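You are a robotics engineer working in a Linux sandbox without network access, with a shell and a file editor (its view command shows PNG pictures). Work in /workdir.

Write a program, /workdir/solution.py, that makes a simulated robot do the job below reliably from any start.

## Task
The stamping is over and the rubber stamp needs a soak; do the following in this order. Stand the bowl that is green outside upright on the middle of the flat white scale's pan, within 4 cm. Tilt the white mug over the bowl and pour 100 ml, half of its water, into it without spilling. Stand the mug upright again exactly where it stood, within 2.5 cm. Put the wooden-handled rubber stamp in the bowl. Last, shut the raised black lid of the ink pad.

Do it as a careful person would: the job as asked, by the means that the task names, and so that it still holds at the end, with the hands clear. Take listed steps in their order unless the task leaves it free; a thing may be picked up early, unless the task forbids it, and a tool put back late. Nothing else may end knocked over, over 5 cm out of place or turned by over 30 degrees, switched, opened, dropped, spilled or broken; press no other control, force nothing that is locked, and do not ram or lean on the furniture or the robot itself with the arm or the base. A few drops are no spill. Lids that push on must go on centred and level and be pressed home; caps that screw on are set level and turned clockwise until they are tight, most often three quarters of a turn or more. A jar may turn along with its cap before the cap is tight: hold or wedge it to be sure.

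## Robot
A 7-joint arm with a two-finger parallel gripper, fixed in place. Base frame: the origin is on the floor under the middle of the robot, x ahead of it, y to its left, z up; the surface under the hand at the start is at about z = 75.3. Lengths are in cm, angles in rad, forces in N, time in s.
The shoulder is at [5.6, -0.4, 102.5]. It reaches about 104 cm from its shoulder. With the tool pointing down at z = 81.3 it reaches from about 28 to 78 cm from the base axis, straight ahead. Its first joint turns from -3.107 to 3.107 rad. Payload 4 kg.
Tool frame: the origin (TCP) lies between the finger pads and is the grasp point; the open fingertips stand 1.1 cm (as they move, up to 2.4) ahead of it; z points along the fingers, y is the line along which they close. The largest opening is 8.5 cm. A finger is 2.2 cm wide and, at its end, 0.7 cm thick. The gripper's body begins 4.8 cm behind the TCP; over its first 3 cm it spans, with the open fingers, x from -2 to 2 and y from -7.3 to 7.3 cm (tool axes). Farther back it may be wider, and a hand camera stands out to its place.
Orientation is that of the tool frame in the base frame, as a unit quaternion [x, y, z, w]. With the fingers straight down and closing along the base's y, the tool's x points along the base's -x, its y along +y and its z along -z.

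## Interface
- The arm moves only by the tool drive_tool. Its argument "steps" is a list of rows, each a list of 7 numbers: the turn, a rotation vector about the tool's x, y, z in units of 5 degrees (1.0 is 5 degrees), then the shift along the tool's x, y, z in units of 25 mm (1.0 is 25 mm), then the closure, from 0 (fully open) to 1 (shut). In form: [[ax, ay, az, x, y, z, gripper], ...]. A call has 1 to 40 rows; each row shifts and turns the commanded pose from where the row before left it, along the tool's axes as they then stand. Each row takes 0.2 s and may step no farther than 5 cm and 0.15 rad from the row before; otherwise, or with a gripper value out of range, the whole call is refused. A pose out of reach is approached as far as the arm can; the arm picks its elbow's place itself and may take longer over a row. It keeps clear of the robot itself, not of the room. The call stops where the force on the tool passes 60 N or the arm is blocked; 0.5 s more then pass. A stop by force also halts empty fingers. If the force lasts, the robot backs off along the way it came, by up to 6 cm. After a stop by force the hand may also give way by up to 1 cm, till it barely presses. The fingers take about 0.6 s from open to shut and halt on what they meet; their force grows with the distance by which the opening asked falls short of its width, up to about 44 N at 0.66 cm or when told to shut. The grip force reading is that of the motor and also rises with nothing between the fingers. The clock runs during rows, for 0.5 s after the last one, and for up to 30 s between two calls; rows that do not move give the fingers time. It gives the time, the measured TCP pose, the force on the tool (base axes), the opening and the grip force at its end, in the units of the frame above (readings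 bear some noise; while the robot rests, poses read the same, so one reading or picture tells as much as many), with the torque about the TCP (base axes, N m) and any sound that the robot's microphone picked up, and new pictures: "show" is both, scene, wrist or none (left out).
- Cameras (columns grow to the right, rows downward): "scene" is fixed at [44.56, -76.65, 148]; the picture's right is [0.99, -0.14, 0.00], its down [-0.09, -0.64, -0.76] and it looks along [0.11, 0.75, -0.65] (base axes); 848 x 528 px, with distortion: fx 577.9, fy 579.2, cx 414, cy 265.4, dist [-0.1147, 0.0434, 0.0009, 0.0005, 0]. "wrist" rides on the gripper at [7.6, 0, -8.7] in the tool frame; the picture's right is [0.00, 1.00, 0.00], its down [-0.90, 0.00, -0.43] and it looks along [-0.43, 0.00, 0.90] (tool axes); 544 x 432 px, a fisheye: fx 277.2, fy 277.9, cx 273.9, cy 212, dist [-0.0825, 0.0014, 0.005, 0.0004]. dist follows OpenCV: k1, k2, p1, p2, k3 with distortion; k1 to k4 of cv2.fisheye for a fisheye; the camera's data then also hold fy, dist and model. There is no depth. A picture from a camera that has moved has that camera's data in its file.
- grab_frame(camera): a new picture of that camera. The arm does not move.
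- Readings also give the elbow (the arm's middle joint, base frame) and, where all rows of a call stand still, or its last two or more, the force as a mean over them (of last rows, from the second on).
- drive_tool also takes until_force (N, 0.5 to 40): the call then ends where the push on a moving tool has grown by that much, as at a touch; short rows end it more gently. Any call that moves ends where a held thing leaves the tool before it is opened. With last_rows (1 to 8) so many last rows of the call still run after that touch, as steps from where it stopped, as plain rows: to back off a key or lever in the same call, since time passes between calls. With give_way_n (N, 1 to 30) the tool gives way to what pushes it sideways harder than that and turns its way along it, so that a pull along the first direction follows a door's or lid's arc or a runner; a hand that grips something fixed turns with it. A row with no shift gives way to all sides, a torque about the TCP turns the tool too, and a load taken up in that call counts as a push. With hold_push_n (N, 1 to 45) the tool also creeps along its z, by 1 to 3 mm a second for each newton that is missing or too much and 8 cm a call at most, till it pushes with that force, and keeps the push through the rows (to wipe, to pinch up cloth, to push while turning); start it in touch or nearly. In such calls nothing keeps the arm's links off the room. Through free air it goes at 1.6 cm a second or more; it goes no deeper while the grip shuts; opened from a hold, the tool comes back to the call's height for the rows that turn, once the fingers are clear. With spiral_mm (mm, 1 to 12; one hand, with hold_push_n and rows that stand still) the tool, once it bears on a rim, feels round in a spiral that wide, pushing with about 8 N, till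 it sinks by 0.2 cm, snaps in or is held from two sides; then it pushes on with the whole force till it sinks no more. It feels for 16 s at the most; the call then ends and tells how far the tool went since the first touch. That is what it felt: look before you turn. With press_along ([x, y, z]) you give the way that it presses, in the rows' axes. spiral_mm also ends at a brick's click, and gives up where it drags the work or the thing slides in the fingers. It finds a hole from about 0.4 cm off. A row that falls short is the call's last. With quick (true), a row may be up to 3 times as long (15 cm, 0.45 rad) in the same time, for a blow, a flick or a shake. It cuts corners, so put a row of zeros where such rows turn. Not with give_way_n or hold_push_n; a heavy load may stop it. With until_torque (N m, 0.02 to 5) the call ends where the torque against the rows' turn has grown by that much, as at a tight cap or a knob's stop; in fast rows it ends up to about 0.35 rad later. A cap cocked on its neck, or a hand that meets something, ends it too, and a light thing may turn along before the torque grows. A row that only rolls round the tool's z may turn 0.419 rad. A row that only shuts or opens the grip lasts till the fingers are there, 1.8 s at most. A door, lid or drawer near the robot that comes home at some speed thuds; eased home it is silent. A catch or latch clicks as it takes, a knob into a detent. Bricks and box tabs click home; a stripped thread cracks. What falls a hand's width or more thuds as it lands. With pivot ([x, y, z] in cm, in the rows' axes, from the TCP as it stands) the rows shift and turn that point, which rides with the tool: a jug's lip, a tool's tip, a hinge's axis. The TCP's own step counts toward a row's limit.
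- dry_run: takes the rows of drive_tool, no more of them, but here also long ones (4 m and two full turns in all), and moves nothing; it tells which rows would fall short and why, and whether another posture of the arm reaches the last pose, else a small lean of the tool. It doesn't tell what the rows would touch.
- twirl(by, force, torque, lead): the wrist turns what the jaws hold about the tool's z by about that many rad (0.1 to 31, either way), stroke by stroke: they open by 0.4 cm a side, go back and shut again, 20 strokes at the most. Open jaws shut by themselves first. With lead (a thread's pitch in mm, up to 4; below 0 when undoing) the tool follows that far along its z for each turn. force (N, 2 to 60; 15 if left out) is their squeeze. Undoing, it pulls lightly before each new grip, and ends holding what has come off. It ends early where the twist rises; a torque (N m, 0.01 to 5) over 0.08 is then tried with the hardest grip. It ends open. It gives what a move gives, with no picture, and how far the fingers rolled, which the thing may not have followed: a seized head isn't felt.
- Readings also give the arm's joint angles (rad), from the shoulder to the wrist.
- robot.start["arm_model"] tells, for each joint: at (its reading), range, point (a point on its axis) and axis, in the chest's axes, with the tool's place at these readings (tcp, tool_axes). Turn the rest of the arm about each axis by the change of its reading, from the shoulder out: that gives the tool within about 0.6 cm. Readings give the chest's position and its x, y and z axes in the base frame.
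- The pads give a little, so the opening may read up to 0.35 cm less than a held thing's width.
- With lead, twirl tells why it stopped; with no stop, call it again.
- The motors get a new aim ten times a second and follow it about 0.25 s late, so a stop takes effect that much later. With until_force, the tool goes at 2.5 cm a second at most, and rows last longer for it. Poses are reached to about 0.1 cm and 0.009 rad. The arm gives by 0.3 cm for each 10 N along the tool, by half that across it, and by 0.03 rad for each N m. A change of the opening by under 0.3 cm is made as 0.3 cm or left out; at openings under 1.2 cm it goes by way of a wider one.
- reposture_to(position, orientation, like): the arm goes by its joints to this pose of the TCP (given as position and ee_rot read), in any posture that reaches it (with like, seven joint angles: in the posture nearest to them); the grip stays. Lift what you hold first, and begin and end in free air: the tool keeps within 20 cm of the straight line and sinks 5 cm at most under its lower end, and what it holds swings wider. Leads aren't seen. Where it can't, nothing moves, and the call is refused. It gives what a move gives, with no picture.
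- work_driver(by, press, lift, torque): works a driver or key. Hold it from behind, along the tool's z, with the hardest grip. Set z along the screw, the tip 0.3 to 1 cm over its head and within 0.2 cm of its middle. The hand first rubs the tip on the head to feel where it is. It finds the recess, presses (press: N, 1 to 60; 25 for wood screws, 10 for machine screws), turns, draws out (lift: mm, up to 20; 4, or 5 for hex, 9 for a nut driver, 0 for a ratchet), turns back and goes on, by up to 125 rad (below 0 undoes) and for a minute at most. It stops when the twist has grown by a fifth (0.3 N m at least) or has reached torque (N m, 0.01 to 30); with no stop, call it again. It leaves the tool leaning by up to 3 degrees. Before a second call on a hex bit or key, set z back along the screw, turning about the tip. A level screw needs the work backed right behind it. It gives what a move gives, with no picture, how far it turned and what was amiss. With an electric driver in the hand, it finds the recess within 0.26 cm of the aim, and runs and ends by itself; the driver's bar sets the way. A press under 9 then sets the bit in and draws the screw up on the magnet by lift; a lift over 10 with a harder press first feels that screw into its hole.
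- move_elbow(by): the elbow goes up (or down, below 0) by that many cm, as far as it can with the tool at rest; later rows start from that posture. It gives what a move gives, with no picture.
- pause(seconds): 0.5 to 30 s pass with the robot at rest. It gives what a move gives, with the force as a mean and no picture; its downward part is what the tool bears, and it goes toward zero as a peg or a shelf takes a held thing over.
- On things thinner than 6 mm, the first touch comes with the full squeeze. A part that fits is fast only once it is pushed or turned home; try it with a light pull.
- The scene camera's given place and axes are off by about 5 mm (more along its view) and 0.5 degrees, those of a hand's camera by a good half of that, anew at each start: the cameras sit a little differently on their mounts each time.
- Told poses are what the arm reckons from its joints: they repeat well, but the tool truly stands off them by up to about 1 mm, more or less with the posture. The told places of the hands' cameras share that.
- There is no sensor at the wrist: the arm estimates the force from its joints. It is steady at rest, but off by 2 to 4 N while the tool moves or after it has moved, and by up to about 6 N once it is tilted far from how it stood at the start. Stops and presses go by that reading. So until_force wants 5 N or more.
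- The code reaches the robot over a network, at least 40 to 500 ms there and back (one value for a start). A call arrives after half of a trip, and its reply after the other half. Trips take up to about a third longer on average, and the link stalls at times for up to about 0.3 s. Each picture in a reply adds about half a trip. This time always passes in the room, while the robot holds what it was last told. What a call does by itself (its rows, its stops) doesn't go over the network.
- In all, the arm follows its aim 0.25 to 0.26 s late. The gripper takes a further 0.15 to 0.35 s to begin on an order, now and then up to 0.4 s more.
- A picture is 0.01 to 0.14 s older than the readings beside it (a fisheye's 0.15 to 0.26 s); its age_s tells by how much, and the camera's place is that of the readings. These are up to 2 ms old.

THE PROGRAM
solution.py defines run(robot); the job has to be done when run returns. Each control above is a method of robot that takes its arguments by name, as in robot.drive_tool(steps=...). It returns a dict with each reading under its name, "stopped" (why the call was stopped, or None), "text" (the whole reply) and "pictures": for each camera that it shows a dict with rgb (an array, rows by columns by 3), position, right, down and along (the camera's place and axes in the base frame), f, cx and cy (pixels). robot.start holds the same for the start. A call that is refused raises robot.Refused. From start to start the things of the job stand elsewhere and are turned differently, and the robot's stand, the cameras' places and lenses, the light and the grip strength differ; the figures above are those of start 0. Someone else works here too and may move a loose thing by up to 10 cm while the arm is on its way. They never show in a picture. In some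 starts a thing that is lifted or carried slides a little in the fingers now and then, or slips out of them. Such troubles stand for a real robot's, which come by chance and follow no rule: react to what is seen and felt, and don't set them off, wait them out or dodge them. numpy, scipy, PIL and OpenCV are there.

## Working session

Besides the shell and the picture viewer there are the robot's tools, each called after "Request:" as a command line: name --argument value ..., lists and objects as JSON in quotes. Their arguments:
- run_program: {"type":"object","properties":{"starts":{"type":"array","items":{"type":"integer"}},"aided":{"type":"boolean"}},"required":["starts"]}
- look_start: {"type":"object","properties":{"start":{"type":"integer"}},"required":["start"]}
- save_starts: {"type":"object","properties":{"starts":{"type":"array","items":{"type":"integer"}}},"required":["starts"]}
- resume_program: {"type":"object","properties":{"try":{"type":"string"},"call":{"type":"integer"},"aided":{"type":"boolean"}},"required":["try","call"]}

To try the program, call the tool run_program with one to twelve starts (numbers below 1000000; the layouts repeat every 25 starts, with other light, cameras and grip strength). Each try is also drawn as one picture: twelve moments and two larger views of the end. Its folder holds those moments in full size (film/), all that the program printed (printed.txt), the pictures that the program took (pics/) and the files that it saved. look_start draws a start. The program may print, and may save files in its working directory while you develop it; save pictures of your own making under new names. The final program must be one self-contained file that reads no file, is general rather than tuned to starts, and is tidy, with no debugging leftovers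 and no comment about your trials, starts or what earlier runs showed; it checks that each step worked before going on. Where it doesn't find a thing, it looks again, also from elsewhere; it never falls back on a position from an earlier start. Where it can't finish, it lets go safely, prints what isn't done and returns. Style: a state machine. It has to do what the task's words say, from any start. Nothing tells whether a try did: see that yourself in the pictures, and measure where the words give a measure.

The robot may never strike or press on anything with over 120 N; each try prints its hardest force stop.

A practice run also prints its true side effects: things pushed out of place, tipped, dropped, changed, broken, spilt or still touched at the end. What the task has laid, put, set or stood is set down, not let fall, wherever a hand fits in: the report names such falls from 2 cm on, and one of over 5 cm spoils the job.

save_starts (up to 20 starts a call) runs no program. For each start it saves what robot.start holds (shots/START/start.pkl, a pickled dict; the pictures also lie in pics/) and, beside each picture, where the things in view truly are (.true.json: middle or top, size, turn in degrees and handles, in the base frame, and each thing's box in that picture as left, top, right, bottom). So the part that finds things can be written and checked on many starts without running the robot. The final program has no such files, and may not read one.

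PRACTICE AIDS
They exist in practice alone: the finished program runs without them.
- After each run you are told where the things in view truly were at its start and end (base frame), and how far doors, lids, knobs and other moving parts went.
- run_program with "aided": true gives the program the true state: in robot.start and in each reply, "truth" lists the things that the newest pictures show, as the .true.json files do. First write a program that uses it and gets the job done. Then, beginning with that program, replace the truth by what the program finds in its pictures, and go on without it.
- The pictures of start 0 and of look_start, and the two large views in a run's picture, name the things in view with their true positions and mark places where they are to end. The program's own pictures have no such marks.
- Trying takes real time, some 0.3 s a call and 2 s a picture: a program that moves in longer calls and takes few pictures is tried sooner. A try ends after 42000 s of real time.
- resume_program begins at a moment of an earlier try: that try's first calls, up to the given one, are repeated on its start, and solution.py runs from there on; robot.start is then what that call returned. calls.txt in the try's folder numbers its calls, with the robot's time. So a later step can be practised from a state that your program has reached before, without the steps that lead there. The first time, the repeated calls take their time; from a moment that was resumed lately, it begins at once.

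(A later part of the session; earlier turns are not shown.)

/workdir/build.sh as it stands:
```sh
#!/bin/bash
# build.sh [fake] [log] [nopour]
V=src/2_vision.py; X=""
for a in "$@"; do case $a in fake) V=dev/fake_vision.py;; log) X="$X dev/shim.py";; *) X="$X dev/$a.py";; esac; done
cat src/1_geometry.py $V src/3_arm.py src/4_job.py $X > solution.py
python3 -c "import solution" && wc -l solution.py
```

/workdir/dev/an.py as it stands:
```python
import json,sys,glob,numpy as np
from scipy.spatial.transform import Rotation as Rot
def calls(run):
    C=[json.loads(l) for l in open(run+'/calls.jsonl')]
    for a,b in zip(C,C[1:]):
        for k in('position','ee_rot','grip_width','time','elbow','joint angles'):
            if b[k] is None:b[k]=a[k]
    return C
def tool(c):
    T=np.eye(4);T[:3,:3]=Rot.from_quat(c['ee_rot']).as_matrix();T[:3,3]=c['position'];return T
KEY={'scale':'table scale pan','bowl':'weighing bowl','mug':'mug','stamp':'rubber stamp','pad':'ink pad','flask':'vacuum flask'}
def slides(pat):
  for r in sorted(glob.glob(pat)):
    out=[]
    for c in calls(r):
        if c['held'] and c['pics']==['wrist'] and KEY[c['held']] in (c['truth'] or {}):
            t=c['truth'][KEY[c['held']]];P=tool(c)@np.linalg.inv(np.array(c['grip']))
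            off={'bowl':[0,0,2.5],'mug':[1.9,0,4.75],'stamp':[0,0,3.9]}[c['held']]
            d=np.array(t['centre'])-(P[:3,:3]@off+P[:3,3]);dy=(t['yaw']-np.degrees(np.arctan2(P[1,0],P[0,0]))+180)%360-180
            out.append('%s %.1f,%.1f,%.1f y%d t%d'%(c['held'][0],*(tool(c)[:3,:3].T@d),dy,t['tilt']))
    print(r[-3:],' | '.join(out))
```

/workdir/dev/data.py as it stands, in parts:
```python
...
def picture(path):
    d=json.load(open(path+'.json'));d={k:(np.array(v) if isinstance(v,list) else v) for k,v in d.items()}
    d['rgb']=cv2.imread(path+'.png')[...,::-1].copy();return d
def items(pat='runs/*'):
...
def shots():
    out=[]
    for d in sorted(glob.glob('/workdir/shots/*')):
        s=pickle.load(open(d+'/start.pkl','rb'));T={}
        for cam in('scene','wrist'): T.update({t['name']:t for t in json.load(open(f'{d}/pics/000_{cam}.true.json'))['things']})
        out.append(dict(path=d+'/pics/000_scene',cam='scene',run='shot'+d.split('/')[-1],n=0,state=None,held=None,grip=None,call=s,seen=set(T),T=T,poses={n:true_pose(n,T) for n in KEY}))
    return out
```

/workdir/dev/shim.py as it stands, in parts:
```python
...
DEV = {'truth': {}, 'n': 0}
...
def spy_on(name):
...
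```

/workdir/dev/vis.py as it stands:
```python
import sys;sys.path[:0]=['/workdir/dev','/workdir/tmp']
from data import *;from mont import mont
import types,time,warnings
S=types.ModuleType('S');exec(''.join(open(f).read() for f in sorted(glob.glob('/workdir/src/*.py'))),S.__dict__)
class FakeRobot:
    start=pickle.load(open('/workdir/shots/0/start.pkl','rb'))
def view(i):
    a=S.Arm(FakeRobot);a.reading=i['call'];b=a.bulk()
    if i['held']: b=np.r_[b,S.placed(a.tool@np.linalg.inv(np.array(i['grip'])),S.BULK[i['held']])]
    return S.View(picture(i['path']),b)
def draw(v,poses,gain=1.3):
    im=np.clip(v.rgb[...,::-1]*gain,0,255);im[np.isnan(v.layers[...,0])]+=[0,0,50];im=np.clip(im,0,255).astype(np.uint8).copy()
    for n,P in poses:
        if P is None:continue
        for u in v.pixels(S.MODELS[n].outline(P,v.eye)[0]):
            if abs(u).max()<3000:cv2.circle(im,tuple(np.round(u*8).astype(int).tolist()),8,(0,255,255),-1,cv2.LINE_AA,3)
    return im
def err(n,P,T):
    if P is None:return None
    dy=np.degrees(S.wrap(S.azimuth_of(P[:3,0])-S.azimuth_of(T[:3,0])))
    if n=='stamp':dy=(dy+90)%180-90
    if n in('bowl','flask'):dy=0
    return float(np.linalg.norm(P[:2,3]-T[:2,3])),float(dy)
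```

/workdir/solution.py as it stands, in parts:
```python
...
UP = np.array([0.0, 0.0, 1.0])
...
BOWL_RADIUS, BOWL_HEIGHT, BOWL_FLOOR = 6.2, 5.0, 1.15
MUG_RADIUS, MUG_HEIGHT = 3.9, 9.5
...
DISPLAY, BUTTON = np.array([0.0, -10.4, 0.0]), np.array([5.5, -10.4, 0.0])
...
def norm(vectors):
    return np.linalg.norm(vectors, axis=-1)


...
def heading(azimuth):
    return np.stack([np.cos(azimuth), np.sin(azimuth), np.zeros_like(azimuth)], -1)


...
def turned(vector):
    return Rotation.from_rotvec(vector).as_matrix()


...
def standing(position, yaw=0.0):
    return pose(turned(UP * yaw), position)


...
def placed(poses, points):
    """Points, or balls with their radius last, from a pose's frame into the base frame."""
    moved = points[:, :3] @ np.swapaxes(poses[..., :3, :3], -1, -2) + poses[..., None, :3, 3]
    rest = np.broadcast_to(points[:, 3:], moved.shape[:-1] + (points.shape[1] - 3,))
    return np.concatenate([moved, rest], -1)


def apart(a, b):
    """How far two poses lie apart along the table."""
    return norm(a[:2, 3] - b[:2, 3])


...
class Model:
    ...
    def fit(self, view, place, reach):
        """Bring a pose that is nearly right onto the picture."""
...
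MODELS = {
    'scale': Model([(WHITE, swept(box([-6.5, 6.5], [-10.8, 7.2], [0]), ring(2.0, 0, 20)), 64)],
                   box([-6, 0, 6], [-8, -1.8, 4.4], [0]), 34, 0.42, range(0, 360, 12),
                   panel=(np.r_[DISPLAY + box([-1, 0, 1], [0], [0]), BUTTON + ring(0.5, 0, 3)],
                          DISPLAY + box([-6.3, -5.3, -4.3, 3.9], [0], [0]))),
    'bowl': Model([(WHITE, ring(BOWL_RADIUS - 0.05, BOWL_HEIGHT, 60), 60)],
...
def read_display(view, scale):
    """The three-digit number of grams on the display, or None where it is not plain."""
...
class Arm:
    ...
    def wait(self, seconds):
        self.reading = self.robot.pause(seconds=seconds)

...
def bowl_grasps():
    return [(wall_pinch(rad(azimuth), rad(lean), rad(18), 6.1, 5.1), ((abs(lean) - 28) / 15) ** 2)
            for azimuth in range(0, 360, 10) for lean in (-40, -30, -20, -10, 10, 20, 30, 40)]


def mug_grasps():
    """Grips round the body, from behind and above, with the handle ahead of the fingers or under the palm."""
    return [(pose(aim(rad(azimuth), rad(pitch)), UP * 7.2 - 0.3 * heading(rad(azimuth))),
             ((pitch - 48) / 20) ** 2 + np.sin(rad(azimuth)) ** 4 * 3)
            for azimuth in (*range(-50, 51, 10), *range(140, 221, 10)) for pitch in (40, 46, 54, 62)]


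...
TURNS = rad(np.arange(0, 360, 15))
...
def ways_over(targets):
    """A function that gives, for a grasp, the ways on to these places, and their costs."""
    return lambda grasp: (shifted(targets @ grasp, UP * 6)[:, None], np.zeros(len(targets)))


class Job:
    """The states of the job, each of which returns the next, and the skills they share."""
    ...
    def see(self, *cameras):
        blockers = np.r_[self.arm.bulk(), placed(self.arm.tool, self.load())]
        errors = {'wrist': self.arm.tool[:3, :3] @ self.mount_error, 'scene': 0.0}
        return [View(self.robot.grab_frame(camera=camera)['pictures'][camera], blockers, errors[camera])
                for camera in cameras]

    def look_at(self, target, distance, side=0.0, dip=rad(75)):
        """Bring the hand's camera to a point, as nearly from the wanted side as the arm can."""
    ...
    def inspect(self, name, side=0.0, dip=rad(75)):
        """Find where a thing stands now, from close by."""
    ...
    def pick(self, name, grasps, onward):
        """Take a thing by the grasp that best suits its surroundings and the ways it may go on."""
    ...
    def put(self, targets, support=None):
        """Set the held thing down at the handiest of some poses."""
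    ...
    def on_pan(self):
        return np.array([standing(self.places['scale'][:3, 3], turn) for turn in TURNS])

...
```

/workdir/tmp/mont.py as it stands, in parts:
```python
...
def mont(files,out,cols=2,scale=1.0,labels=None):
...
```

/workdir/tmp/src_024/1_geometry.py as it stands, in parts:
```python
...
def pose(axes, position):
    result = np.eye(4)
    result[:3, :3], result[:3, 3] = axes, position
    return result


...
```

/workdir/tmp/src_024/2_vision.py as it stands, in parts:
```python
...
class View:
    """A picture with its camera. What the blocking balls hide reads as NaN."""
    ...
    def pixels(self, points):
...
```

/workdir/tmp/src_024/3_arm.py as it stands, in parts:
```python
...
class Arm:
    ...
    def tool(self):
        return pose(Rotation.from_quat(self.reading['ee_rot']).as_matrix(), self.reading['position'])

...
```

View /workdir/tmp/a.png

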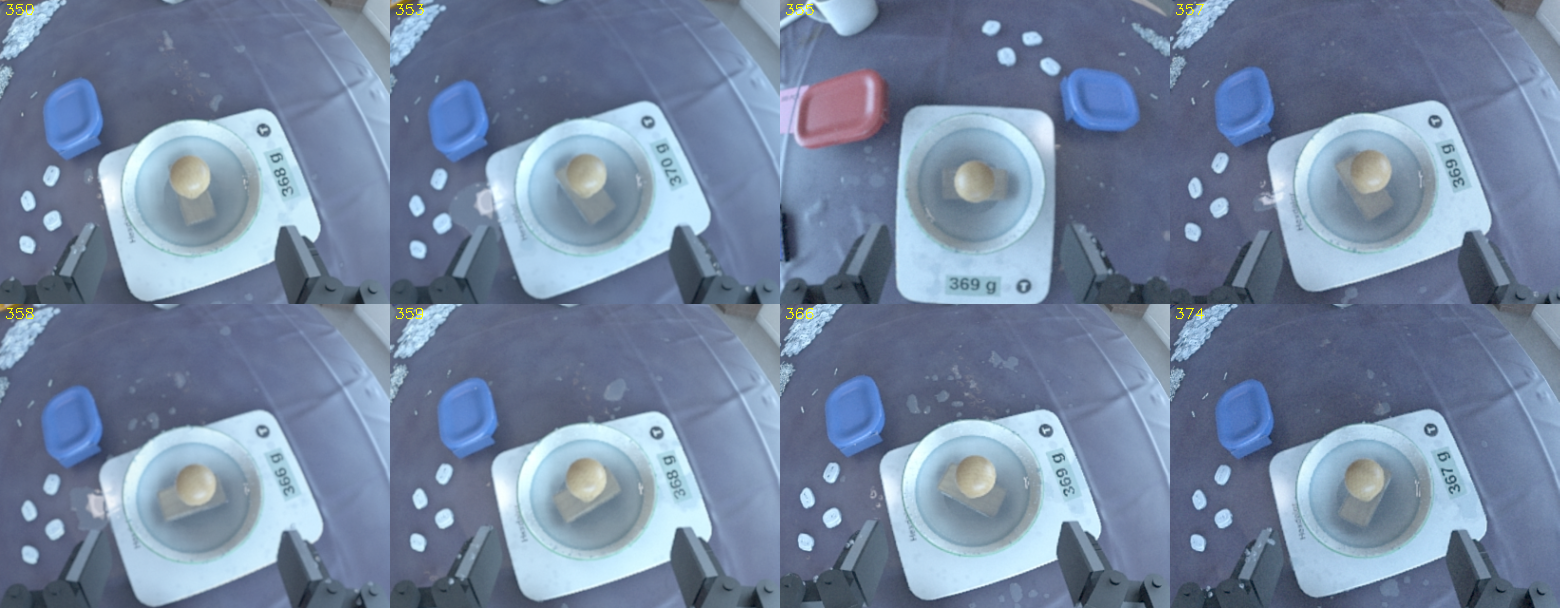

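```bash
cd /workdir && cat > tmp/wet2.py <<'E'
import sys;sys.path.insert(0,'dev')
from vis import *
ims=[];L=[]
for s in sys.argv[1:]:
    I=items('runs/'+s);C=calls('/workdir/runs/'+s)
    W=[i for i in I if i['state']=='weigh'];ends=[w for a,w in enumerate(W) if a+1==len(W) or W[a+1]['n']>w['n']+3]
    fin=[i for i in I if i['state']=='check_stamp' and i['cam']=='wrist'][-1]
    b=np.array(ends[0]['call']['places']['bowl'])[:3,3]
    p=[c for c in C if c['state']=='pour' and c['call']=='drive_tool'][-1]
    T=S.pose(S.Rotation.from_quat(p['ee_rot']).as_matrix(),p['position'])@np.linalg.inv(np.array(p['grip']))
    for i in ends[:3]+[fin]:
        v=S.View(picture(i['path']),np.zeros((0,4)));g=np.linspace(-22,22,330)
        P=np.stack(np.meshgrid(g,-g),-1);P=np.dstack([P+b[:2],np.full(P.shape[:2],75.0)])
        im=cv2.remap(v.rgb[...,::-1].copy(),v.pixels(P).astype(np.float32),None,cv2.INTER_CUBIC)
        im=(255*np.clip(im/200,0,1)**0.7).astype(np.uint8).copy()
        px=lambda q:(int((q[0]-b[0]+22)*7.5),int((22-q[1]+b[1])*7.5))
        cv2.circle(im,px(T[:3,3]),29,(0,0,255),1);cv2.circle(im,px(b),46,(0,255,0),1)
        if i['held']: M=tool(i['call'])@np.linalg.inv(np.array(i['grip'])) if i['call']['position'] else None
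        ims.append(im);L.append(s[-3:]+' '+str(i['n']))
mont(ims,'tmp/a.png',4,1.0,L)
E
OMP_NUM_THREADS=1 python3 tmp/wet2.py 021_start353 021_start358 021_start366
```

```text
(no output)
```

View /workdir/tmp/a.png

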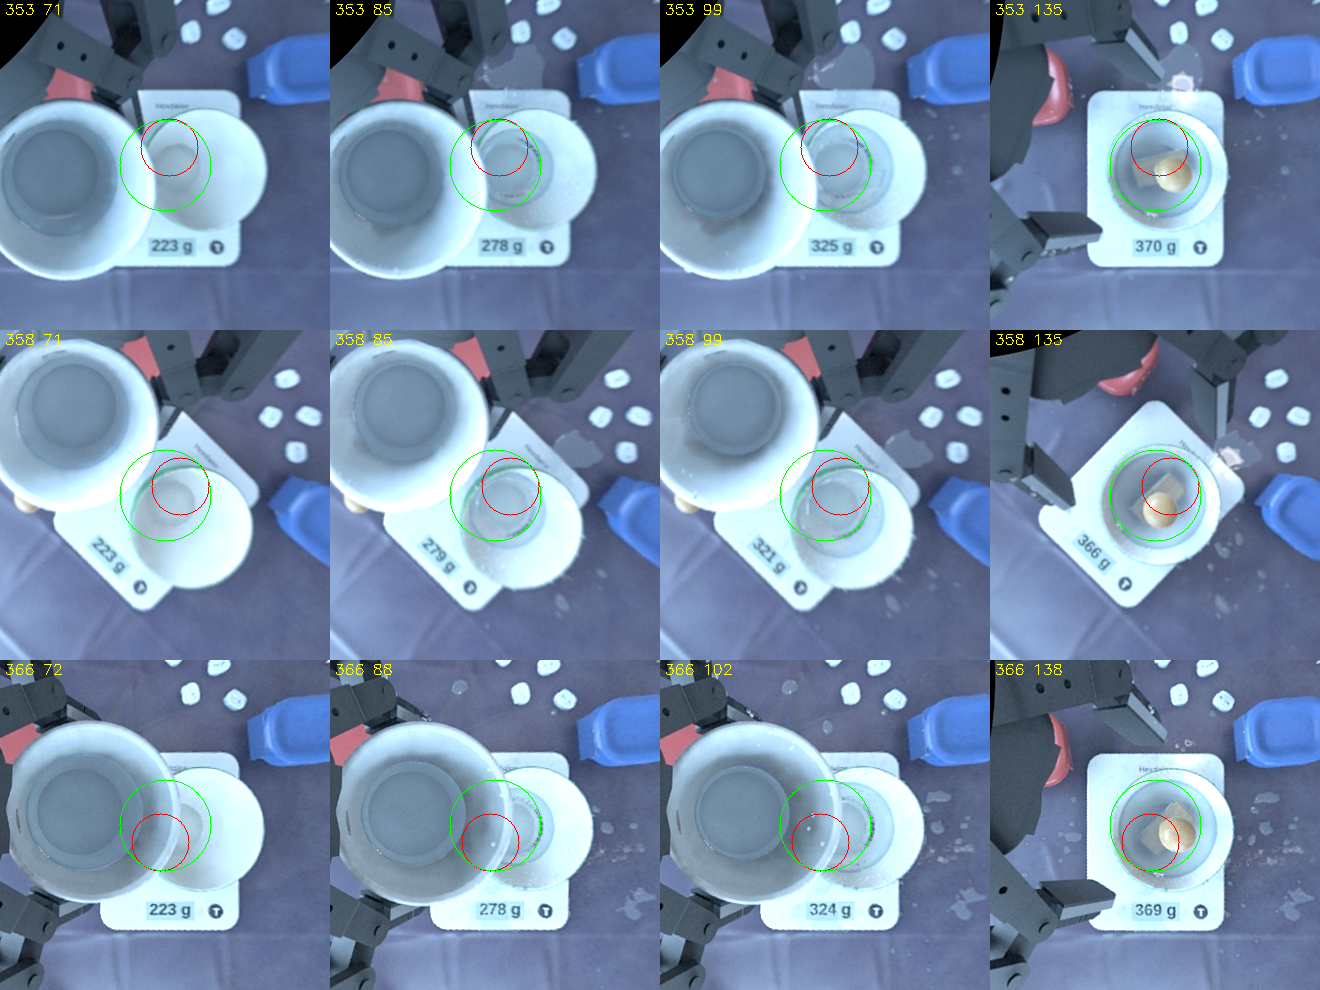

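```bash
cd /workdir && python3 - <<'E'
import sys;sys.path.insert(0,'dev')
from data import *
K={}
for i in shots():
    n=int(i['run'][4:])
    if n<25 and i['poses']['stamp'] is not None: K[n]=tuple(np.round(i['poses']['stamp'][:2,3],1).tolist())
lay={0:0,3:1,8:2, 1:1,2:0,11:2, 9:0,7:1,19:2, 12:0,5:1,14:2}
open('dev/loss.py','w').write('''
# ---- DEV: weigh what a pour loses
LAY = %r
''' % {K[n]:v for n,v in lay.items()} + '''
PAST = [([50, 58], [1.6, 1.6]), ([50, 58], [2.8, 1.6]), ([50, 60], [2.8, 0.0])]
def pouring(bowl, azimuth, tilt):
    past_middle = np.interp(np.degrees(tilt), *PAST[DEV['v']])
    over_rim = 0.9 + min(MUG_HEIGHT * np.cos(tilt), (BOWL_RADIUS + past_middle) / max(np.tan(tilt), 1e-3))
    return pose(turned(UP * azimuth) @ turned([0, tilt, 0]), bowl[:3, 3] + heading(azimuth) * past_middle + UP * (BOWL_HEIGHT + over_rim))
_pb = Job.pick_bowl
def pick_bowl(self):
    DEV['bowl0'] = self.places['bowl']
    DEV['v'] = LAY[min(LAY, key=lambda k: norm(np.array(k) - self.places['stamp'][:2, 3]))]
    return _pb(self)
def shown(self):
    for side in rad([0, 30, -30, 60, -60]):
        self.look_at(placed(self.places['scale'], DISPLAY[None] * 0.6)[0], 26, side, rad(80)); self.arm.wait(1.5)
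        v = self.see('wrist')[0]; g = read_display(v, MODELS['scale'].fit(v, self.places['scale'], 0.9))
        if g: return g
def check_stamp(self):
    if 'a' not in DEV: DEV['a'] = shown(self)
    if apart(self.inspect('bowl'), self.places['scale']) < 4:
        T = np.array([standing(DEV['bowl0'][:3, 3], t) for t in TURNS])
        self.pick('bowl', bowl_grasps(), ways_over(T)); self.put(T)
    self.look_at(self.places['scale'][:3, 3], 34); self.arm.wait(1.0); self.see('wrist')
    self.inspect('mug'); self.pick('mug', mug_grasps(), ways_over(self.on_pan())); self.put(self.on_pan())
    b = shown(self); print('variant', DEV['v'], 'bowl', DEV['a'], 'mug', b, 'loss', 723 - DEV['a'] - b)
for _f in (pick_bowl, check_stamp): setattr(Job, _f.__name__, _f)
spy_on('check_stamp')
''')
E
./build.sh log loss
```

```text
1298 solution.py
```

Request:
run_program --starts '[350,353,358,351,402,411,359,407,369,337,405,364]' --aided true

```text
start 350: the program ran to its end; ended at 314 s after 163 calls; force stops 0; side effects: none; picture: runs/025_start350/film.png
truly, at the start (base frame, cm): weighing bowl middle [77.0, 5.0, 77.5], turned 180.0 degrees; table scale pan top [83.0, -24.7, 76.8], turned 0.0 degrees; mug middle [62.1, -4.5, 79.7], turned 5.0 degrees; rubber stamp middle [65.8, -36.9, 78.9], turned 164.0 degrees; ink pad lid middle [50.4, -27.9, 79.6], turned to 100.0 degrees (shut 0.0, open 180.0); marker pen middle [42.8, 8.0, 75.9], turned 105.0 degrees; marker cap middle [37.8, 6.6, 75.9], turned 105.0 degrees; sponge middle [38.0, -2.0, 76.6]
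truly, at the end (base frame, cm): weighing bowl middle [77.3, 4.7, 77.5], turned -174.0 degrees; table scale pan top [83.0, -24.7, 76.8], turned 0.0 degrees; mug middle [84.7, -24.9, 81.5], turned 0.0 degrees; rubber stamp middle [65.8, -36.9, 78.9], turned 164.0 degrees; ink pad lid middle [50.4, -27.9, 79.6], turned to 100.0 degrees (shut 0.0, open 180.0); table scale middle [83.0, -26.5, 75.9], turned 0.0 degrees; table scale tare button middle [88.5, -35.1, 76.9], slid to -0.0 (shut 0.0, open 0.2); lid middle [66.0, -16.0, 78.6], turned -172.0 degrees; fitted cord lock slider middle [85.7, -7.7, 75.3], slid to -0.0 (shut 0.0, open 0.3); finished cord lock middle [86.5, -7.5, 75.3], turned -80.0 degrees; lid middle [98.0, -13.5, 78.1], turned -175.0 degrees; finished cord lock middle [92.0, -8.5, 75.3], turned 140.0 degrees; fitted cord lock slider middle [92.5, -7.9, 75.3], slid to -0.0 (shut 0.0, open 0.3); ink pad middle [50.7, -33.2, 75.8], turned 4.0 degrees; finished cord lock middle [84.5, -2.5, 75.3], turned -115.0 degrees; fitted cord lock slider middle [83.7, -2.2, 75.3], slid to -0.0 (shut 0.0, open 0.3)
truly, parts that move: ink pad lid turns from 0 (shut) to 180 (open) degrees: 100 at the start, 100 to 100 on the way, 100 at the end; fitted cord lock slider slides from 0 (shut) to 3 (open) mm: -0 at the start, -0 to -0 on the way, -0 at the end; table scale tare button slides from 0 (shut) to 2 (open) mm: -0 at the start, -0 to -0 on the way, -0 at the end
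variant 0 bowl 320 mug 399 loss 4
Not done: put the stamp in the bowl; shut the ink pad

start 353: the program ran to its end; ended at 333 s after 177 calls; force stops 0; side effects: spilled 9 ml or g; something was spilt; picture: runs/025_start353/film.png
truly, at the start (base frame, cm): weighing bowl middle [77.0, 0.0, 77.5], turned 180.0 degrees; table scale pan top [83.0, -29.7, 76.8], turned 0.0 degrees; mug middle [61.2, -3.0, 79.7], turned 180.0 degrees; rubber stamp middle [47.7, -52.5, 78.9], turned -173.0 degrees; ink pad lid middle [50.4, -32.9, 79.6], turned to 100.0 degrees (shut 0.0, open 180.0); sponge middle [38.0, -7.0, 76.6]; batch card middle [50.5, -18.5, 75.1], turned -2.0 degrees; marker pen middle [42.8, 3.0, 75.9], turned 105.0 degrees; marker cap middle [37.8, 1.6, 75.9], turned 105.0 degrees; lid middle [66.0, -21.0, 78.6], turned -172.0 degrees; sample box middle [66.0, -21.0, 76.9], turned -172.0 degrees; ink pad middle [50.7, -38.2, 75.8], turned 4.0 degrees
truly, at the end (base frame, cm): weighing bowl middle [78.0, 0.6, 77.5], turned -140.0 degrees; table scale pan top [83.0, -29.7, 76.8], turned 0.0 degrees; mug middle [81.0, -29.6, 81.5], turned 179.0 degrees; rubber stamp middle [47.7, -52.5, 78.9], turned -173.0 degrees; ink pad lid middle [50.4, -32.9, 79.6], turned to 100.0 degrees (shut 0.0, open 180.0); table scale middle [83.0, -31.5, 75.9], turned 0.0 degrees; table scale tare button middle [88.5, -40.1, 76.9], slid to -0.0 (shut 0.0, open 0.2); lid middle [66.0, -21.0, 78.6], turned -172.0 degrees; sample box middle [66.0, -21.0, 76.9], turned -172.0 degrees; fitted cord lock slider middle [85.7, -12.7, 75.3], slid to -0.0 (shut 0.0, open 0.3); finished cord lock middle [86.5, -12.5, 75.3], turned -80.0 degrees;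 lid middle [98.0, -18.5, 78.1], turned -175.0 degrees; finished cord lock middle [92.0, -13.5, 75.3], turned 140.0 degrees; ink pad middle [50.7, -38.2, 75.8], turned 4.0 degrees; fitted cord lock slider middle [92.5, -12.9, 75.3], slid to -0.0 (shut 0.0, open 0.3); finished cord lock middle [84.5, -7.5, 75.3], turned -115.0 degrees
truly, parts that move: ink pad lid turns from 0 (shut) to 180 (open) degrees: 100 at the start, 100 to 100 on the way, 100 at the end; fitted cord lock slider slides from 0 (shut) to 3 (open) mm: -0 at the start, -0 to -0 on the way, -0 at the end; table scale tare button slides from 0 (shut) to 2 (open) mm: -0 at the start, -0 to -0 on the way, -0 at the end
variant 1 bowl 326 mug 392 loss 5
Not done: put the stamp in the bowl; shut the ink pad

start 358: the program ran to its end; ended at 356 s after 164 calls; force stops 0; side effects: none; picture: runs/025_start358/film.png
truly, at the start (base frame, cm): weighing bowl middle [58.0, -50.9, 77.5], turned 135.0 degrees; table scale pan top [41.2, -76.2, 76.8], turned -45.0 degrees; mug middle [44.7, -41.9, 79.7], turned 135.0 degrees; rubber stamp middle [25.0, -73.4, 78.9], turned -127.0 degrees; ink pad lid middle [15.9, -55.4, 79.6], turned to 100.0 degrees (shut 0.0, open 180.0); sponge middle [25.5, -28.3, 76.6]; batch card middle [26.2, -45.3, 75.1], turned -47.0 degrees; marker cap middle [31.4, -22.1, 75.9], turned 60.0 degrees; marker pen middle [35.9, -24.6, 75.9], turned 60.0 degrees; ink pad middle [12.5, -59.3, 75.8], turned -41.0 degrees
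truly, at the end (base frame, cm): weighing bowl middle [58.4, -51.4, 77.5], turned 89.0 degrees; table scale pan top [41.2, -76.2, 76.8], turned -45.0 degrees; mug middle [40.2, -74.8, 81.5], turned 126.0 degrees; rubber stamp middle [25.0, -73.4, 78.9], turned -127.0 degrees; ink pad lid middle [15.9, -55.4, 79.6], turned to 100.0 degrees (shut 0.0, open 180.0); table scale middle [40.0, -77.4, 75.9], turned -45.0 degrees; table scale tare button middle [37.8, -87.4, 76.9], slid to -0.0 (shut 0.0, open 0.2); lid middle [35.4, -58.0, 78.6], turned 143.0 degrees; fitted cord lock slider middle [55.2, -66.0, 75.3], slid to -0.0 (shut 0.0, open 0.3); finished cord lock middle [55.9, -66.5, 75.3], turned -125.0 degrees; lid middle [59.7, -78.8, 78.1], turned 140.0 degrees; finished cord lock middle [59.0, -71.1, 75.3], turned 95.0 degrees; ink pad middle [12.5, -59.3, 75.8], turned -41.0 degrees; fitted cord lock slider middle [59.9, -71.0, 75.3], slid to -0.0 (shut 0.0, open 0.3); finished cord lock middle [58.0, -61.5, 75.3], turned -160.0 degrees; fitted cord lock slider middle [57.7, -60.7, 75.3], slid to -0.0 (shut 0.0, open 0.3)
truly, parts that move: ink pad lid turns from 0 (shut) to 180 (open) degrees: 100 at the start, 100 to 100 on the way, 100 at the end; table scale tare button slides from 0 (shut) to 2 (open) mm: -0 at the start, -0 to -0 on the way, -0 at the end; fitted cord lock slider slides from 0 (shut) to 3 (open) mm: -0 at the start, -0 to -0 on the way, -0 at the end
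variant 2 bowl 321 mug 399 loss 3
Not done: put the stamp in the bowl; shut the ink pad

start 351: the program ran to its end; ended at 376 s after 191 calls; force stops 0; side effects: none; picture: runs/025_start351/film.png
truly, at the start (base frame, cm): weighing bowl middle [72.0, 5.0, 77.5], turned 180.0 degrees; table scale pan top [78.0, -24.7, 76.8], turned 0.0 degrees; mug middle [56.2, 2.0, 79.7], turned 180.0 degrees; rubber stamp middle [55.7, -53.9, 78.9], turned 22.0 degrees; ink pad lid middle [45.4, -27.9, 79.6], turned to 100.0 degrees (shut 0.0, open 180.0); flask cup middle [28.0, -57.0, 94.2], turned 180.0 degrees; ink pad middle [45.7, -33.2, 75.8], turned 4.0 degrees; vacuum flask middle [28.0, -57.0, 85.4], turned 180.0 degrees; batch card middle [45.5, -13.5, 75.1], turned -2.0 degrees; lid middle [61.0, -16.0, 78.6], turned -172.0 degrees; sponge middle [33.0, -2.0, 76.6]; sample box middle [61.0, -16.0, 76.9], turned -172.0 degrees
truly, at the end (base frame, cm): weighing bowl middle [72.2, 5.3, 77.5], turned 175.0 degrees; table scale pan top [78.0, -24.7, 76.8], turned 0.0 degrees; mug middle [76.2, -24.3, 81.5], turned 165.0 degrees; rubber stamp middle [55.7, -53.9, 78.9], turned 22.0 degrees; ink pad lid middle [45.4, -27.9, 79.6], turned to 100.0 degrees (shut 0.0, open 180.0); table scale middle [78.0, -26.5, 75.9], turned 0.0 degrees; table scale tare button middle [83.5, -35.1, 76.9], slid to -0.0 (shut 0.0, open 0.2); lid middle [61.0, -16.0, 78.6], turned -172.0 degrees; sample box middle [61.0, -16.0, 76.9], turned -172.0 degrees; lid middle [93.0, -13.5, 78.1], turned -175.0 degrees; fitted cord lock slider middle [80.7, -7.7, 75.3], slid to -0.0 (shut 0.0, open 0.3); finished cord lock middle [81.5, -7.5, 75.3], turned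 -80.0 degrees; spring tub middle [93.0, -13.5, 76.6], turned -175.0 degrees; finished cord lock middle [87.0, -8.5, 75.3], turned 140.0 degrees; fitted cord lock slider middle [87.5, -7.9, 75.3], slid to -0.0 (shut 0.0, open 0.3); finished cord lock middle [85.0, -4.0, 75.3], turned -160.0 degrees
truly, parts that move: ink pad lid turns from 0 (shut) to 180 (open) degrees: 100 at the start, 100 to 100 on the way, 100 at the end; table scale tare button slides from 0 (shut) to 2 (open) mm: -0 at the start, -0 to -0 on the way, -0 at the end; fitted cord lock slider slides from 0 (shut) to 3 (open) mm: -0 at the start, -0 to -0 on the way, -0 at the end
variant 1 bowl 317 mug 402 loss 4
Not done: put the stamp in the bowl; shut the ink pad

start 402: the program ran to its end; ended at 366 s after 178 calls; force stops 0; side effects: none; picture: runs/025_start402/film.png
truly, at the start (base frame, cm): weighing bowl middle [72.0, 5.0, 77.5], turned 180.0 degrees; table scale pan top [78.0, -24.7, 76.8], turned 0.0 degrees; mug middle [56.2, 2.0, 79.7], turned 180.0 degrees; rubber stamp middle [64.8, -33.9, 78.9], turned 132.0 degrees; ink pad lid middle [45.4, -27.9, 79.6], turned to 100.0 degrees (shut 0.0, open 180.0); batch card middle [45.5, -13.5, 75.1], turned -2.0 degrees; sponge middle [33.0, -2.0, 76.6]; lid middle [61.0, -16.0, 78.6], turned -172.0 degrees; marker pen middle [37.8, 8.0, 75.9], turned 105.0 degrees; marker cap middle [32.8, 6.6, 75.9], turned 105.0 degrees; ink pad middle [45.7, -33.2, 75.8], turned 4.0 degrees; fitted cord lock slider middle [78.7, -2.2, 75.3], slid to -0.0 (shut 0.0, open 0.3); finished cord lock middle [79.5, -2.5, 75.3], turned -115.0 degrees
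truly, at the end (base frame, cm): weighing bowl middle [80.0, 8.2, 77.5], turned 167.0 degrees; table scale pan top [78.0, -24.7, 76.8], turned 0.0 degrees; mug middle [76.2, -24.7, 81.5], turned 177.0 degrees; rubber stamp middle [64.8, -33.9, 78.9], turned 132.0 degrees; ink pad lid middle [45.4, -27.9, 79.6], turned to 100.0 degrees (shut 0.0, open 180.0); table scale middle [78.0, -26.5, 75.9], turned 0.0 degrees; table scale tare button middle [83.5, -35.1, 76.9], slid to -0.0 (shut 0.0, open 0.2); lid middle [61.0, -16.0, 78.6], turned -172.0 degrees; lid middle [93.0, -13.5, 78.1], turned -175.0 degrees; fitted cord lock slider middle [80.7, -7.7, 75.3], slid to -0.0 (shut 0.0, open 0.3); finished cord lock middle [81.5, -7.5, 75.3], turned -80.0 degrees; finished cord lock middle [87.0, -8.5, 75.3], turned 140.0 degrees; fitted cord lock slider middle [87.5, -7.9, 75.3], slid to -0.0 (shut 0.0, open 0.3); finished cord lock middle [85.0, -4.0, 75.3], turned -160.0 degrees; finished cord lock middle [79.5, -2.5, 75.3], turned -115.0 degrees; fitted cord lock slider middle [78.7, -2.2, 75.3], slid to -0.0 (shut 0.0, open 0.3)
truly, parts that move: ink pad lid turns from 0 (shut) to 180 (open) degrees: 100 at the start, 100 to 100 on the way, 100 at the end; fitted cord lock slider slides from 0 (shut) to 3 (open) mm: -0 at the start, -0 to -0 on the way, -0 at the end; table scale tare button slides from 0 (shut) to 2 (open) mm: -0 at the start, -0 to -0 on the way, -0 at the end
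pick_bowl: the bowl has been moved
variant 0 bowl 320 mug 398 loss 5
Not done: put the stamp in the bowl; shut the ink pad

start 411: the program ran to its end; ended at 320 s after 178 calls; force stops 0; side effects: none; picture: runs/025_start411/film.png
truly, at the start (base frame, cm): weighing bowl middle [72.0, 5.0, 77.5], turned 180.0 degrees; table scale pan top [78.0, -24.7, 76.8], turned 0.0 degrees; mug middle [56.2, 2.0, 79.7], turned -180.0 degrees; rubber stamp middle [64.4, -48.5, 78.9], turned 143.0 degrees; ink pad lid middle [45.4, -27.9, 79.6], turned to 100.0 degrees (shut 0.0, open 180.0); marker pen middle [37.8, 8.0, 75.9], turned 105.0 degrees; marker cap middle [32.8, 6.6, 75.9], turned 105.0 degrees; sponge middle [33.0, -2.0, 76.6]; batch card middle [45.5, -13.5, 75.1], turned -2.0 degrees; lid middle [61.0, -16.0, 78.6], turned -172.0 degrees
truly, at the end (base frame, cm): weighing bowl middle [72.6, 5.4, 77.5], turned 168.0 degrees; table scale pan top [78.0, -24.7, 76.8], turned 0.0 degrees; mug middle [76.3, -24.3, 81.5], turned 165.0 degrees; rubber stamp middle [64.4, -48.5, 78.9], turned 143.0 degrees; ink pad lid middle [45.4, -27.9, 79.6], turned to 100.0 degrees (shut 0.0, open 180.0); table scale middle [78.0, -26.5, 75.9], turned 0.0 degrees; table scale tare button middle [83.5, -35.1, 76.9], slid to -0.0 (shut 0.0, open 0.2); lid middle [61.0, -16.0, 78.6], turned -172.0 degrees; lid middle [93.0, -13.5, 78.1], turned -175.0 degrees; fitted cord lock slider middle [80.7, -7.6, 75.3], slid to -0.0 (shut 0.0, open 0.3); finished cord lock middle [81.5, -7.5, 75.3], turned -80.0 degrees; finished cord lock middle [87.0, -8.5, 75.3], turned 140.0 degrees; fitted cord lock slider middle [87.5, -7.9, 75.3], slid to -0.0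 (shut 0.0, open 0.3); finished cord lock middle [85.0, -4.0, 75.3], turned -160.0 degrees; finished cord lock middle [79.5, -2.5, 75.3], turned -115.0 degrees; fitted cord lock slider middle [78.7, -2.1, 75.3], slid to -0.0 (shut 0.0, open 0.3)
truly, parts that move: ink pad lid turns from 0 (shut) to 180 (open) degrees: 100 at the start, 100 to 100 on the way, 100 at the end; table scale tare button slides from 0 (shut) to 2 (open) mm: -0 at the start, -0 to -0 on the way, -0 at the end; fitted cord lock slider slides from 0 (shut) to 3 (open) mm: -0 at the start, -0 to -0 on the way, -0 at the end
variant 2 bowl 336 mug 384 loss 3
Not done: put the stamp in the bowl; shut the ink pad

start 359: the program ran to its end; ended at 282 s after 164 calls; force stops 0; side effects: none; picture: runs/025_start359/film.png
truly, at the start (base frame, cm): weighing bowl middle [82.0, 5.0, 77.5], turned 180.0 degrees; table scale pan top [88.0, -24.7, 76.8], turned 0.0 degrees; mug middle [66.2, 2.0, 79.7], turned 180.0 degrees; rubber stamp middle [71.8, -39.3, 78.9], turned 72.0 degrees; ink pad lid middle [55.4, -27.9, 79.6], turned to 100.0 degrees (shut 0.0, open 180.0); marker pen middle [47.8, 8.0, 75.9], turned 105.0 degrees; marker cap middle [42.8, 6.5, 75.9], turned 105.0 degrees; sponge middle [43.0, -2.0, 76.6]; batch card middle [55.5, -13.5, 75.1], turned -2.0 degrees
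truly, at the end (base frame, cm): weighing bowl middle [82.7, 4.6, 77.5], turned -171.0 degrees; table scale pan top [88.0, -24.7, 76.8], turned 0.0 degrees; mug middle [86.3, -24.5, 81.5], turned 165.0 degrees; rubber stamp middle [71.8, -39.3, 78.9], turned 72.0 degrees; ink pad lid middle [55.4, -27.9, 79.6], turned to 100.0 degrees (shut 0.0, open 180.0); table scale middle [88.0, -26.5, 75.9], turned 0.0 degrees; table scale tare button middle [93.5, -35.1, 76.9], slid to -0.0 (shut 0.0, open 0.2); lid middle [71.0, -16.0, 78.6], turned -172.0 degrees; sample box middle [71.0, -16.0, 76.9], turned -172.0 degrees; fitted cord lock slider middle [90.7, -7.7, 75.3], slid to -0.0 (shut 0.0, open 0.3); finished cord lock middle [91.5, -7.5, 75.3], turned -80.0 degrees; lid middle [103.0, -13.5, 78.1], turned -175.0 degrees; spring tub middle [103.0, -13.5, 76.6], turned -175.0 degrees; finished cord lock middle [97.0, -8.5, 75.3], turned 140.0 degrees; fitted cord lock slider middle [97.5, -7.9, 75.3], slid to -0.0 (shut 0.0, open 0.3); ink pad middle [55.7, -33.2, 75.8], turned 4.0 degrees
truly, parts that move: ink pad lid turns from 0 (shut) to 180 (open) degrees: 100 at the start, 100 to 100 on the way, 100 at the end; table scale tare button slides from 0 (shut) to 2 (open) mm: -0 at the start, -0 to -0 on the way, -0 at the end; fitted cord lock slider slides from 0 (shut) to 3 (open) mm: -0 at the start, -0 to -0 on the way, -0 at the end
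variant 0 bowl 323 mug 396 loss 4
Not done: put the stamp in the bowl; shut the ink pad

start 407: the program ran to its end; ended at 347 s after 163 calls; force stops 0; side effects: none; picture: runs/025_start407/film.png
truly, at the start (base frame, cm): weighing bowl middle [82.0, 5.0, 77.5], turned 180.0 degrees; table scale pan top [88.0, -24.7, 76.8], turned 0.0 degrees; mug middle [66.2, -4.8, 79.7], turned 5.0 degrees; rubber stamp middle [53.3, -42.9, 78.9], turned 20.0 degrees; ink pad lid middle [55.4, -27.9, 79.6], turned to 100.0 degrees (shut 0.0, open 180.0); marker cap middle [42.8, 6.5, 75.9], turned 105.0 degrees; marker pen middle [47.8, 8.0, 75.9], turned 105.0 degrees; sponge middle [43.0, -2.0, 76.6]; batch card middle [55.5, -13.5, 75.1], turned -2.0 degrees
truly, at the end (base frame, cm): weighing bowl middle [82.7, 4.6, 77.5], turned -153.0 degrees; table scale pan top [88.0, -24.7, 76.8], turned 0.0 degrees; mug middle [89.9, -25.3, 81.5], turned -14.0 degrees; rubber stamp middle [53.3, -42.9, 78.9], turned 20.0 degrees; ink pad lid middle [55.4, -27.9, 79.6], turned to 100.0 degrees (shut 0.0, open 180.0); table scale middle [88.0, -26.5, 75.9], turned 0.0 degrees; table scale tare button middle [93.5, -35.1, 76.9], slid to -0.0 (shut 0.0, open 0.2); lid middle [71.0, -16.0, 78.6], turned -172.0 degrees; sample box middle [71.0, -16.0, 76.9], turned -172.0 degrees; fitted cord lock slider middle [90.7, -7.7, 75.3], slid to -0.0 (shut 0.0, open 0.3); finished cord lock middle [91.5, -7.5, 75.3], turned -80.0 degrees; lid middle [103.0, -13.5, 78.1], turned -175.0 degrees; finished cord lock middle [97.0, -8.5, 75.3], turned 140.0 degrees; fitted cord lock slider middle [97.5, -7.9, 75.3], slid to -0.0 (shut 0.0, open 0.3); ink pad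 middle [55.7, -33.2, 75.8], turned 4.0 degrees; finished cord lock middle [89.5, -2.5, 75.3], turned -115.0 degrees
truly, parts that move: ink pad lid turns from 0 (shut) to 180 (open) degrees: 100 at the start, 100 to 100 on the way, 100 at the end; fitted cord lock slider slides from 0 (shut) to 3 (open) mm: -0 at the start, -0 to -0 on the way, -0 at the end; table scale tare button slides from 0 (shut) to 2 (open) mm: -0 at the start, -0 to -0 on the way, -0 at the end
variant 1 bowl 324 mug 396 loss 3
Not done: put the stamp in the bowl; shut the ink pad

start 369: the program ran to its end; ended at 282 s after 164 calls; force stops 0; side effects: none; picture: runs/025_start369/film.png
truly, at the start (base frame, cm): weighing bowl middle [82.0, 5.0, 77.5], turned 180.0 degrees; table scale pan top [88.0, -24.7, 76.8], turned 0.0 degrees; mug middle [66.0, -3.7, 79.7], turned -7.0 degrees; rubber stamp middle [72.8, -36.1, 78.9], turned 9.0 degrees; ink pad lid middle [55.4, -27.9, 79.6], turned to 100.0 degrees (shut 0.0, open 180.0); marker cap middle [42.8, 6.5, 75.9], turned 105.0 degrees; marker pen middle [47.8, 8.0, 75.9], turned 105.0 degrees; sponge middle [43.0, -2.0, 76.6]
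truly, at the end (base frame, cm): weighing bowl middle [82.8, 4.9, 77.5], turned -172.0 degrees; table scale pan top [88.0, -24.7, 76.8], turned 0.0 degrees; mug middle [90.0, -25.2, 81.5], turned -16.0 degrees; rubber stamp middle [72.8, -36.1, 78.9], turned 9.0 degrees; ink pad lid middle [55.4, -27.9, 79.6], turned to 100.0 degrees (shut 0.0, open 180.0); table scale middle [88.0, -26.5, 75.9], turned 0.0 degrees; table scale tare button middle [93.5, -35.1, 76.9], slid to -0.0 (shut 0.0, open 0.2); lid middle [71.0, -16.0, 78.6], turned -172.0 degrees; sample box middle [71.0, -16.0, 76.9], turned -172.0 degrees; fitted cord lock slider middle [90.7, -7.7, 75.3], slid to -0.0 (shut 0.0, open 0.3); finished cord lock middle [91.5, -7.5, 75.3], turned -80.0 degrees; lid middle [103.0, -13.5, 78.1], turned -175.0 degrees; finished cord lock middle [97.0, -8.5, 75.3], turned 140.0 degrees; fitted cord lock slider middle [97.5, -7.9, 75.3], slid to -0.0 (shut 0.0, open 0.3); ink pad middle [55.7, -33.2, 75.8], turned 4.0 degrees; finished cord lock middle [89.5, -2.5, 75.3], turned -115.0 degrees
truly, parts that move: ink pad lid turns from 0 (shut) to 180 (open) degrees: 100 at the start, 100 to 100 on the way, 100 at the end; fitted cord lock slider slides from 0 (shut) to 3 (open) mm: -0 at the start, -0 to -0 on the way, -0 at the end; table scale tare button slides from 0 (shut) to 2 (open) mm: -0 at the start, -0 to -0 on the way, -0 at the end
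variant 2 bowl 320 mug 399 loss 4
Not done: put the stamp in the bowl; shut the ink pad

start 337: the program ran to its end; ended at 297 s after 173 calls; force stops 0; side effects: none; picture: runs/025_start337/film.png
truly, at the start (base frame, cm): weighing bowl middle [90.0, 8.0, 77.5], turned 90.0 degrees; table scale pan top [60.3, 2.0, 76.8], turned -90.0 degrees; mug middle [81.3, 29.4, 79.7], turned 94.0 degrees; rubber stamp middle [42.1, 0.3, 78.9], turned -178.0 degrees; ink pad lid middle [57.1, 34.6, 79.6], turned to 100.0 degrees (shut 0.0, open 180.0); table scale tare button middle [49.9, -3.5, 76.9], slid to -0.0 (shut 0.0, open 0.2); table scale middle [58.5, 2.0, 75.9], turned -90.0 degrees; lid middle [69.0, 19.0, 78.6], turned 98.0 degrees; sample box middle [69.0, 19.0, 76.9], turned 98.0 degrees; lid middle [71.5, -13.0, 78.1], turned 95.0 degrees; spring tub middle [71.5, -13.0, 76.6], turned 95.0 degrees; fitted cord lock slider middle [77.4, -0.7, 75.3], slid to -0.0 (shut 0.0, open 0.3); finished cord lock middle [77.5, -1.5, 75.3], turned -170.0 degrees; ink pad middle [51.8, 34.3, 75.8], turned -86.0 degrees; finished cord lock middle [76.5, -7.0, 75.3], turned 50.0 degrees
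truly, at the end (base frame, cm): weighing bowl middle [90.4, 7.9, 77.5], turned 98.0 degrees; table scale pan top [60.3, 2.0, 76.8], turned -90.0 degrees; mug middle [60.7, 3.9, 81.5], turned 73.0 degrees; rubber stamp middle [42.1, 0.3, 78.9], turned -178.0 degrees; ink pad lid middle [57.1, 34.6, 79.6], turned to 100.0 degrees (shut 0.0, open 180.0); table scale tare button middle [49.9, -3.5, 76.9], slid to -0.0 (shut 0.0, open 0.2); table scale middle [58.5, 2.0, 75.9], turned -90.0 degrees; lid middle [69.0, 19.0, 78.6], turned 98.0 degrees; lid middle [71.5, -13.0, 78.1], turned 95.0 degrees; sample box middle [69.0, 19.0, 76.9], turned 98.0 degrees; spring tub middle [71.5, -13.0, 76.6], turned 95.0 degrees; fitted cord lock slider middle [77.4, -0.7, 75.3], slid to -0.0 (shut 0.0, open 0.3); finished cord lock middle [77.5, -1.5, 75.3], turned -170.0 degrees; finished cord lock middle [76.5, -7.0, 75.3], turned 50.0 degrees; fitted cord lock slider middle [77.1, -7.5, 75.3], slid to -0.0 (shut 0.0, open 0.3); finished cord lock middle [81.0, -5.0, 75.3], turned 110.0 degrees
truly, parts that move: ink pad lid turns from 0 (shut) to 180 (open) degrees: 100 at the start, 100 to 100 on the way, 100 at the end; table scale tare button slides from 0 (shut) to 2 (open) mm: -0 at the start, -0 to -0 on the way, -0 at the end; fitted cord lock slider slides from 0 (shut) to 3 (open) mm: -0 at the start, -0 to -0 on the way, -0 at the end
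variant 0 bowl 321 mug 398 loss 4
Not done: put the stamp in the bowl; shut the ink pad

start 405: the program ran to its end; ended at 303 s after 168 calls; force stops 0; side effects: none; picture: runs/025_start405/film.png
truly, at the start (base frame, cm): weighing bowl middle [90.0, 8.0, 77.5], turned 90.0 degrees; table scale pan top [60.3, 2.0, 76.8], turned -90.0 degrees; mug middle [87.0, 23.8, 79.7], turned 90.0 degrees; rubber stamp middle [36.6, 1.9, 78.9], turned 88.0 degrees; ink pad lid middle [57.1, 34.6, 79.6], turned to 100.0 degrees (shut 0.0, open 180.0); table scale tare button middle [49.9, -3.5, 76.9], slid to -0.0 (shut 0.0, open 0.2); table scale middle [58.5, 2.0, 75.9], turned -90.0 degrees; ink pad middle [51.8, 34.3, 75.8], turned -86.0 degrees; lid middle [69.0, 19.0, 78.6], turned 98.0 degrees; sample box middle [69.0, 19.0, 76.9], turned 98.0 degrees; flask cup middle [28.0, 52.0, 94.2], turned 90.0 degrees
truly, at the end (base frame, cm): weighing bowl middle [90.7, 8.2, 77.5], turned 135.0 degrees; table scale pan top [60.3, 2.0, 76.8], turned -90.0 degrees; mug middle [60.8, 3.8, 81.5], turned 74.0 degrees; rubber stamp middle [36.6, 1.9, 78.9], turned 88.0 degrees; ink pad lid middle [57.1, 34.6, 79.6], turned to 100.0 degrees (shut 0.0, open 180.0); table scale tare button middle [49.9, -3.5, 76.9], slid to -0.0 (shut 0.0, open 0.2); table scale middle [58.5, 2.0, 75.9], turned -90.0 degrees; lid middle [69.0, 19.0, 78.6], turned 98.0 degrees; lid middle [71.5, -13.0, 78.1], turned 95.0 degrees; fitted cord lock slider middle [77.4, -0.7, 75.3], slid to -0.0 (shut 0.0, open 0.3); finished cord lock middle [77.5, -1.5, 75.3], turned -170.0 degrees; finished cord lock middle [76.5, -7.0, 75.3], turned 50.0 degrees; fitted cord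 lock slider middle [77.1, -7.5, 75.3], slid to -0.0 (shut 0.0, open 0.3); finished cord lock middle [81.0, -5.0, 75.3], turned 110.0 degrees; fitted cord lock slider middle [81.8, -4.7, 75.3], slid to -0.0 (shut 0.0, open 0.3); finished cord lock middle [82.5, 0.5, 75.3], turned 155.0 degrees
truly, parts that move: ink pad lid turns from 0 (shut) to 180 (open) degrees: 100 at the start, 100 to 100 on the way, 100 at the end; table scale tare button slides from 0 (shut) to 2 (open) mm: -0 at the start, -0 to -0 on the way, -0 at the end; fitted cord lock slider slides from 0 (shut) to 3 (open) mm: -0 at the start, -0 to -0 on the way, -0 at the end
variant 1 bowl 322 mug 397 loss 4
Not done: put the stamp in the bowl; shut the ink pad

start 364: the program ran to its end; ended at 429 s after 199 calls; force stops 0; side effects: spilled 60 ml or g; something was spilt; picture: runs/025_start364/film.png
truly, at the start (base frame, cm): weighing bowl middle [90.0, 8.0, 77.5], turned 90.0 degrees; table scale pan top [60.3, 2.0, 76.8], turned -90.0 degrees; mug middle [87.0, 23.8, 79.7], turned 90.0 degrees; rubber stamp middle [42.8, -0.8, 78.9], turned 73.0 degrees; ink pad lid middle [57.1, 34.6, 79.6], turned to 100.0 degrees (shut 0.0, open 180.0); table scale tare button middle [49.9, -3.5, 76.9], slid to -0.0 (shut 0.0, open 0.2); table scale middle [58.5, 2.0, 75.9], turned -90.0 degrees; lid middle [71.5, -13.0, 78.1], turned 95.0 degrees; finished cord lock middle [76.5, -7.0, 75.3], turned 50.0 degrees; fitted cord lock slider middle [77.1, -7.5, 75.3], slid to -0.0 (shut 0.0, open 0.3); finished cord lock middle [77.5, -1.5, 75.3], turned -170.0 degrees; fitted cord lock slider middle [77.4, -0.7, 75.3], slid to -0.0 (shut 0.0, open 0.3); lid middle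 [69.0, 19.0, 78.6], turned 98.0 degrees; parts scoop middle [51.0, -42.0, 76.6], turned -98.0 degrees; finished cord lock middle [81.0, -5.0, 75.3], turned 110.0 degrees; fitted cord lock slider middle [81.8, -4.7, 75.3], slid to -0.0 (shut 0.0, open 0.3)
truly, at the end (base frame, cm): weighing bowl middle [90.5, 8.2, 77.5], turned 180.0 degrees; table scale pan top [60.3, 2.0, 76.8], turned -90.0 degrees; mug middle [60.5, 3.9, 81.5], turned 87.0 degrees; rubber stamp middle [42.8, -0.8, 78.9], turned 73.0 degrees; ink pad lid middle [57.2, 34.6, 79.5], turned to 101.3 degrees (shut 0.0, open 180.0); table scale tare button middle [49.9, -3.5, 76.9], slid to -0.0 (shut 0.0, open 0.2); table scale middle [58.5, 2.0, 75.9], turned -90.0 degrees; lid middle [69.0, 19.0, 78.6], turned 98.0 degrees; lid middle [71.5, -13.0, 78.1], turned 95.0 degrees; fitted cord lock slider middle [77.4, -0.7, 75.3], slid to -0.0 (shut 0.0, open 0.3); finished cord lock middle [77.5, -1.5, 75.3], turned -170.0 degrees; finished cord lock middle [76.5, -7.0, 75.3], turned 50.0 degrees; fitted cord lock slider middle [77.1, -7.5, 75.3], slid to -0.0 (shut 0.0, open 0.3); finished cord lock middle [81.0, -5.0, 75.3], turned 110.0 degrees; fitted cord lock slider middle [81.8, -4.7, 75.3], slid to -0.0 (shut 0.0, open 0.3); finished cord lock middle [82.5, 0.5, 75.3], turned 155.0 degrees
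truly, parts that move: ink pad lid turns from 0 (shut) to 180 (open) degrees: 100 at the start, 100 to 101.3 on the way, 101.3 at the end; table scale tare button slides from 0 (shut) to 2 (open) mm: -0 at the start, -0 to -0 on the way, -0 at the end; fitted cord lock slider slides from 0 (shut) to 3 (open) mm: -0 at the start, -0 to -0 on the way, -0 at the end
weigh: the arm was stopped on its way
recover: the mug has slipped out of the fingers
variant 2 bowl 329 mug 389 loss 5
Not done: put the stamp in the bowl; shut the ink pad
```

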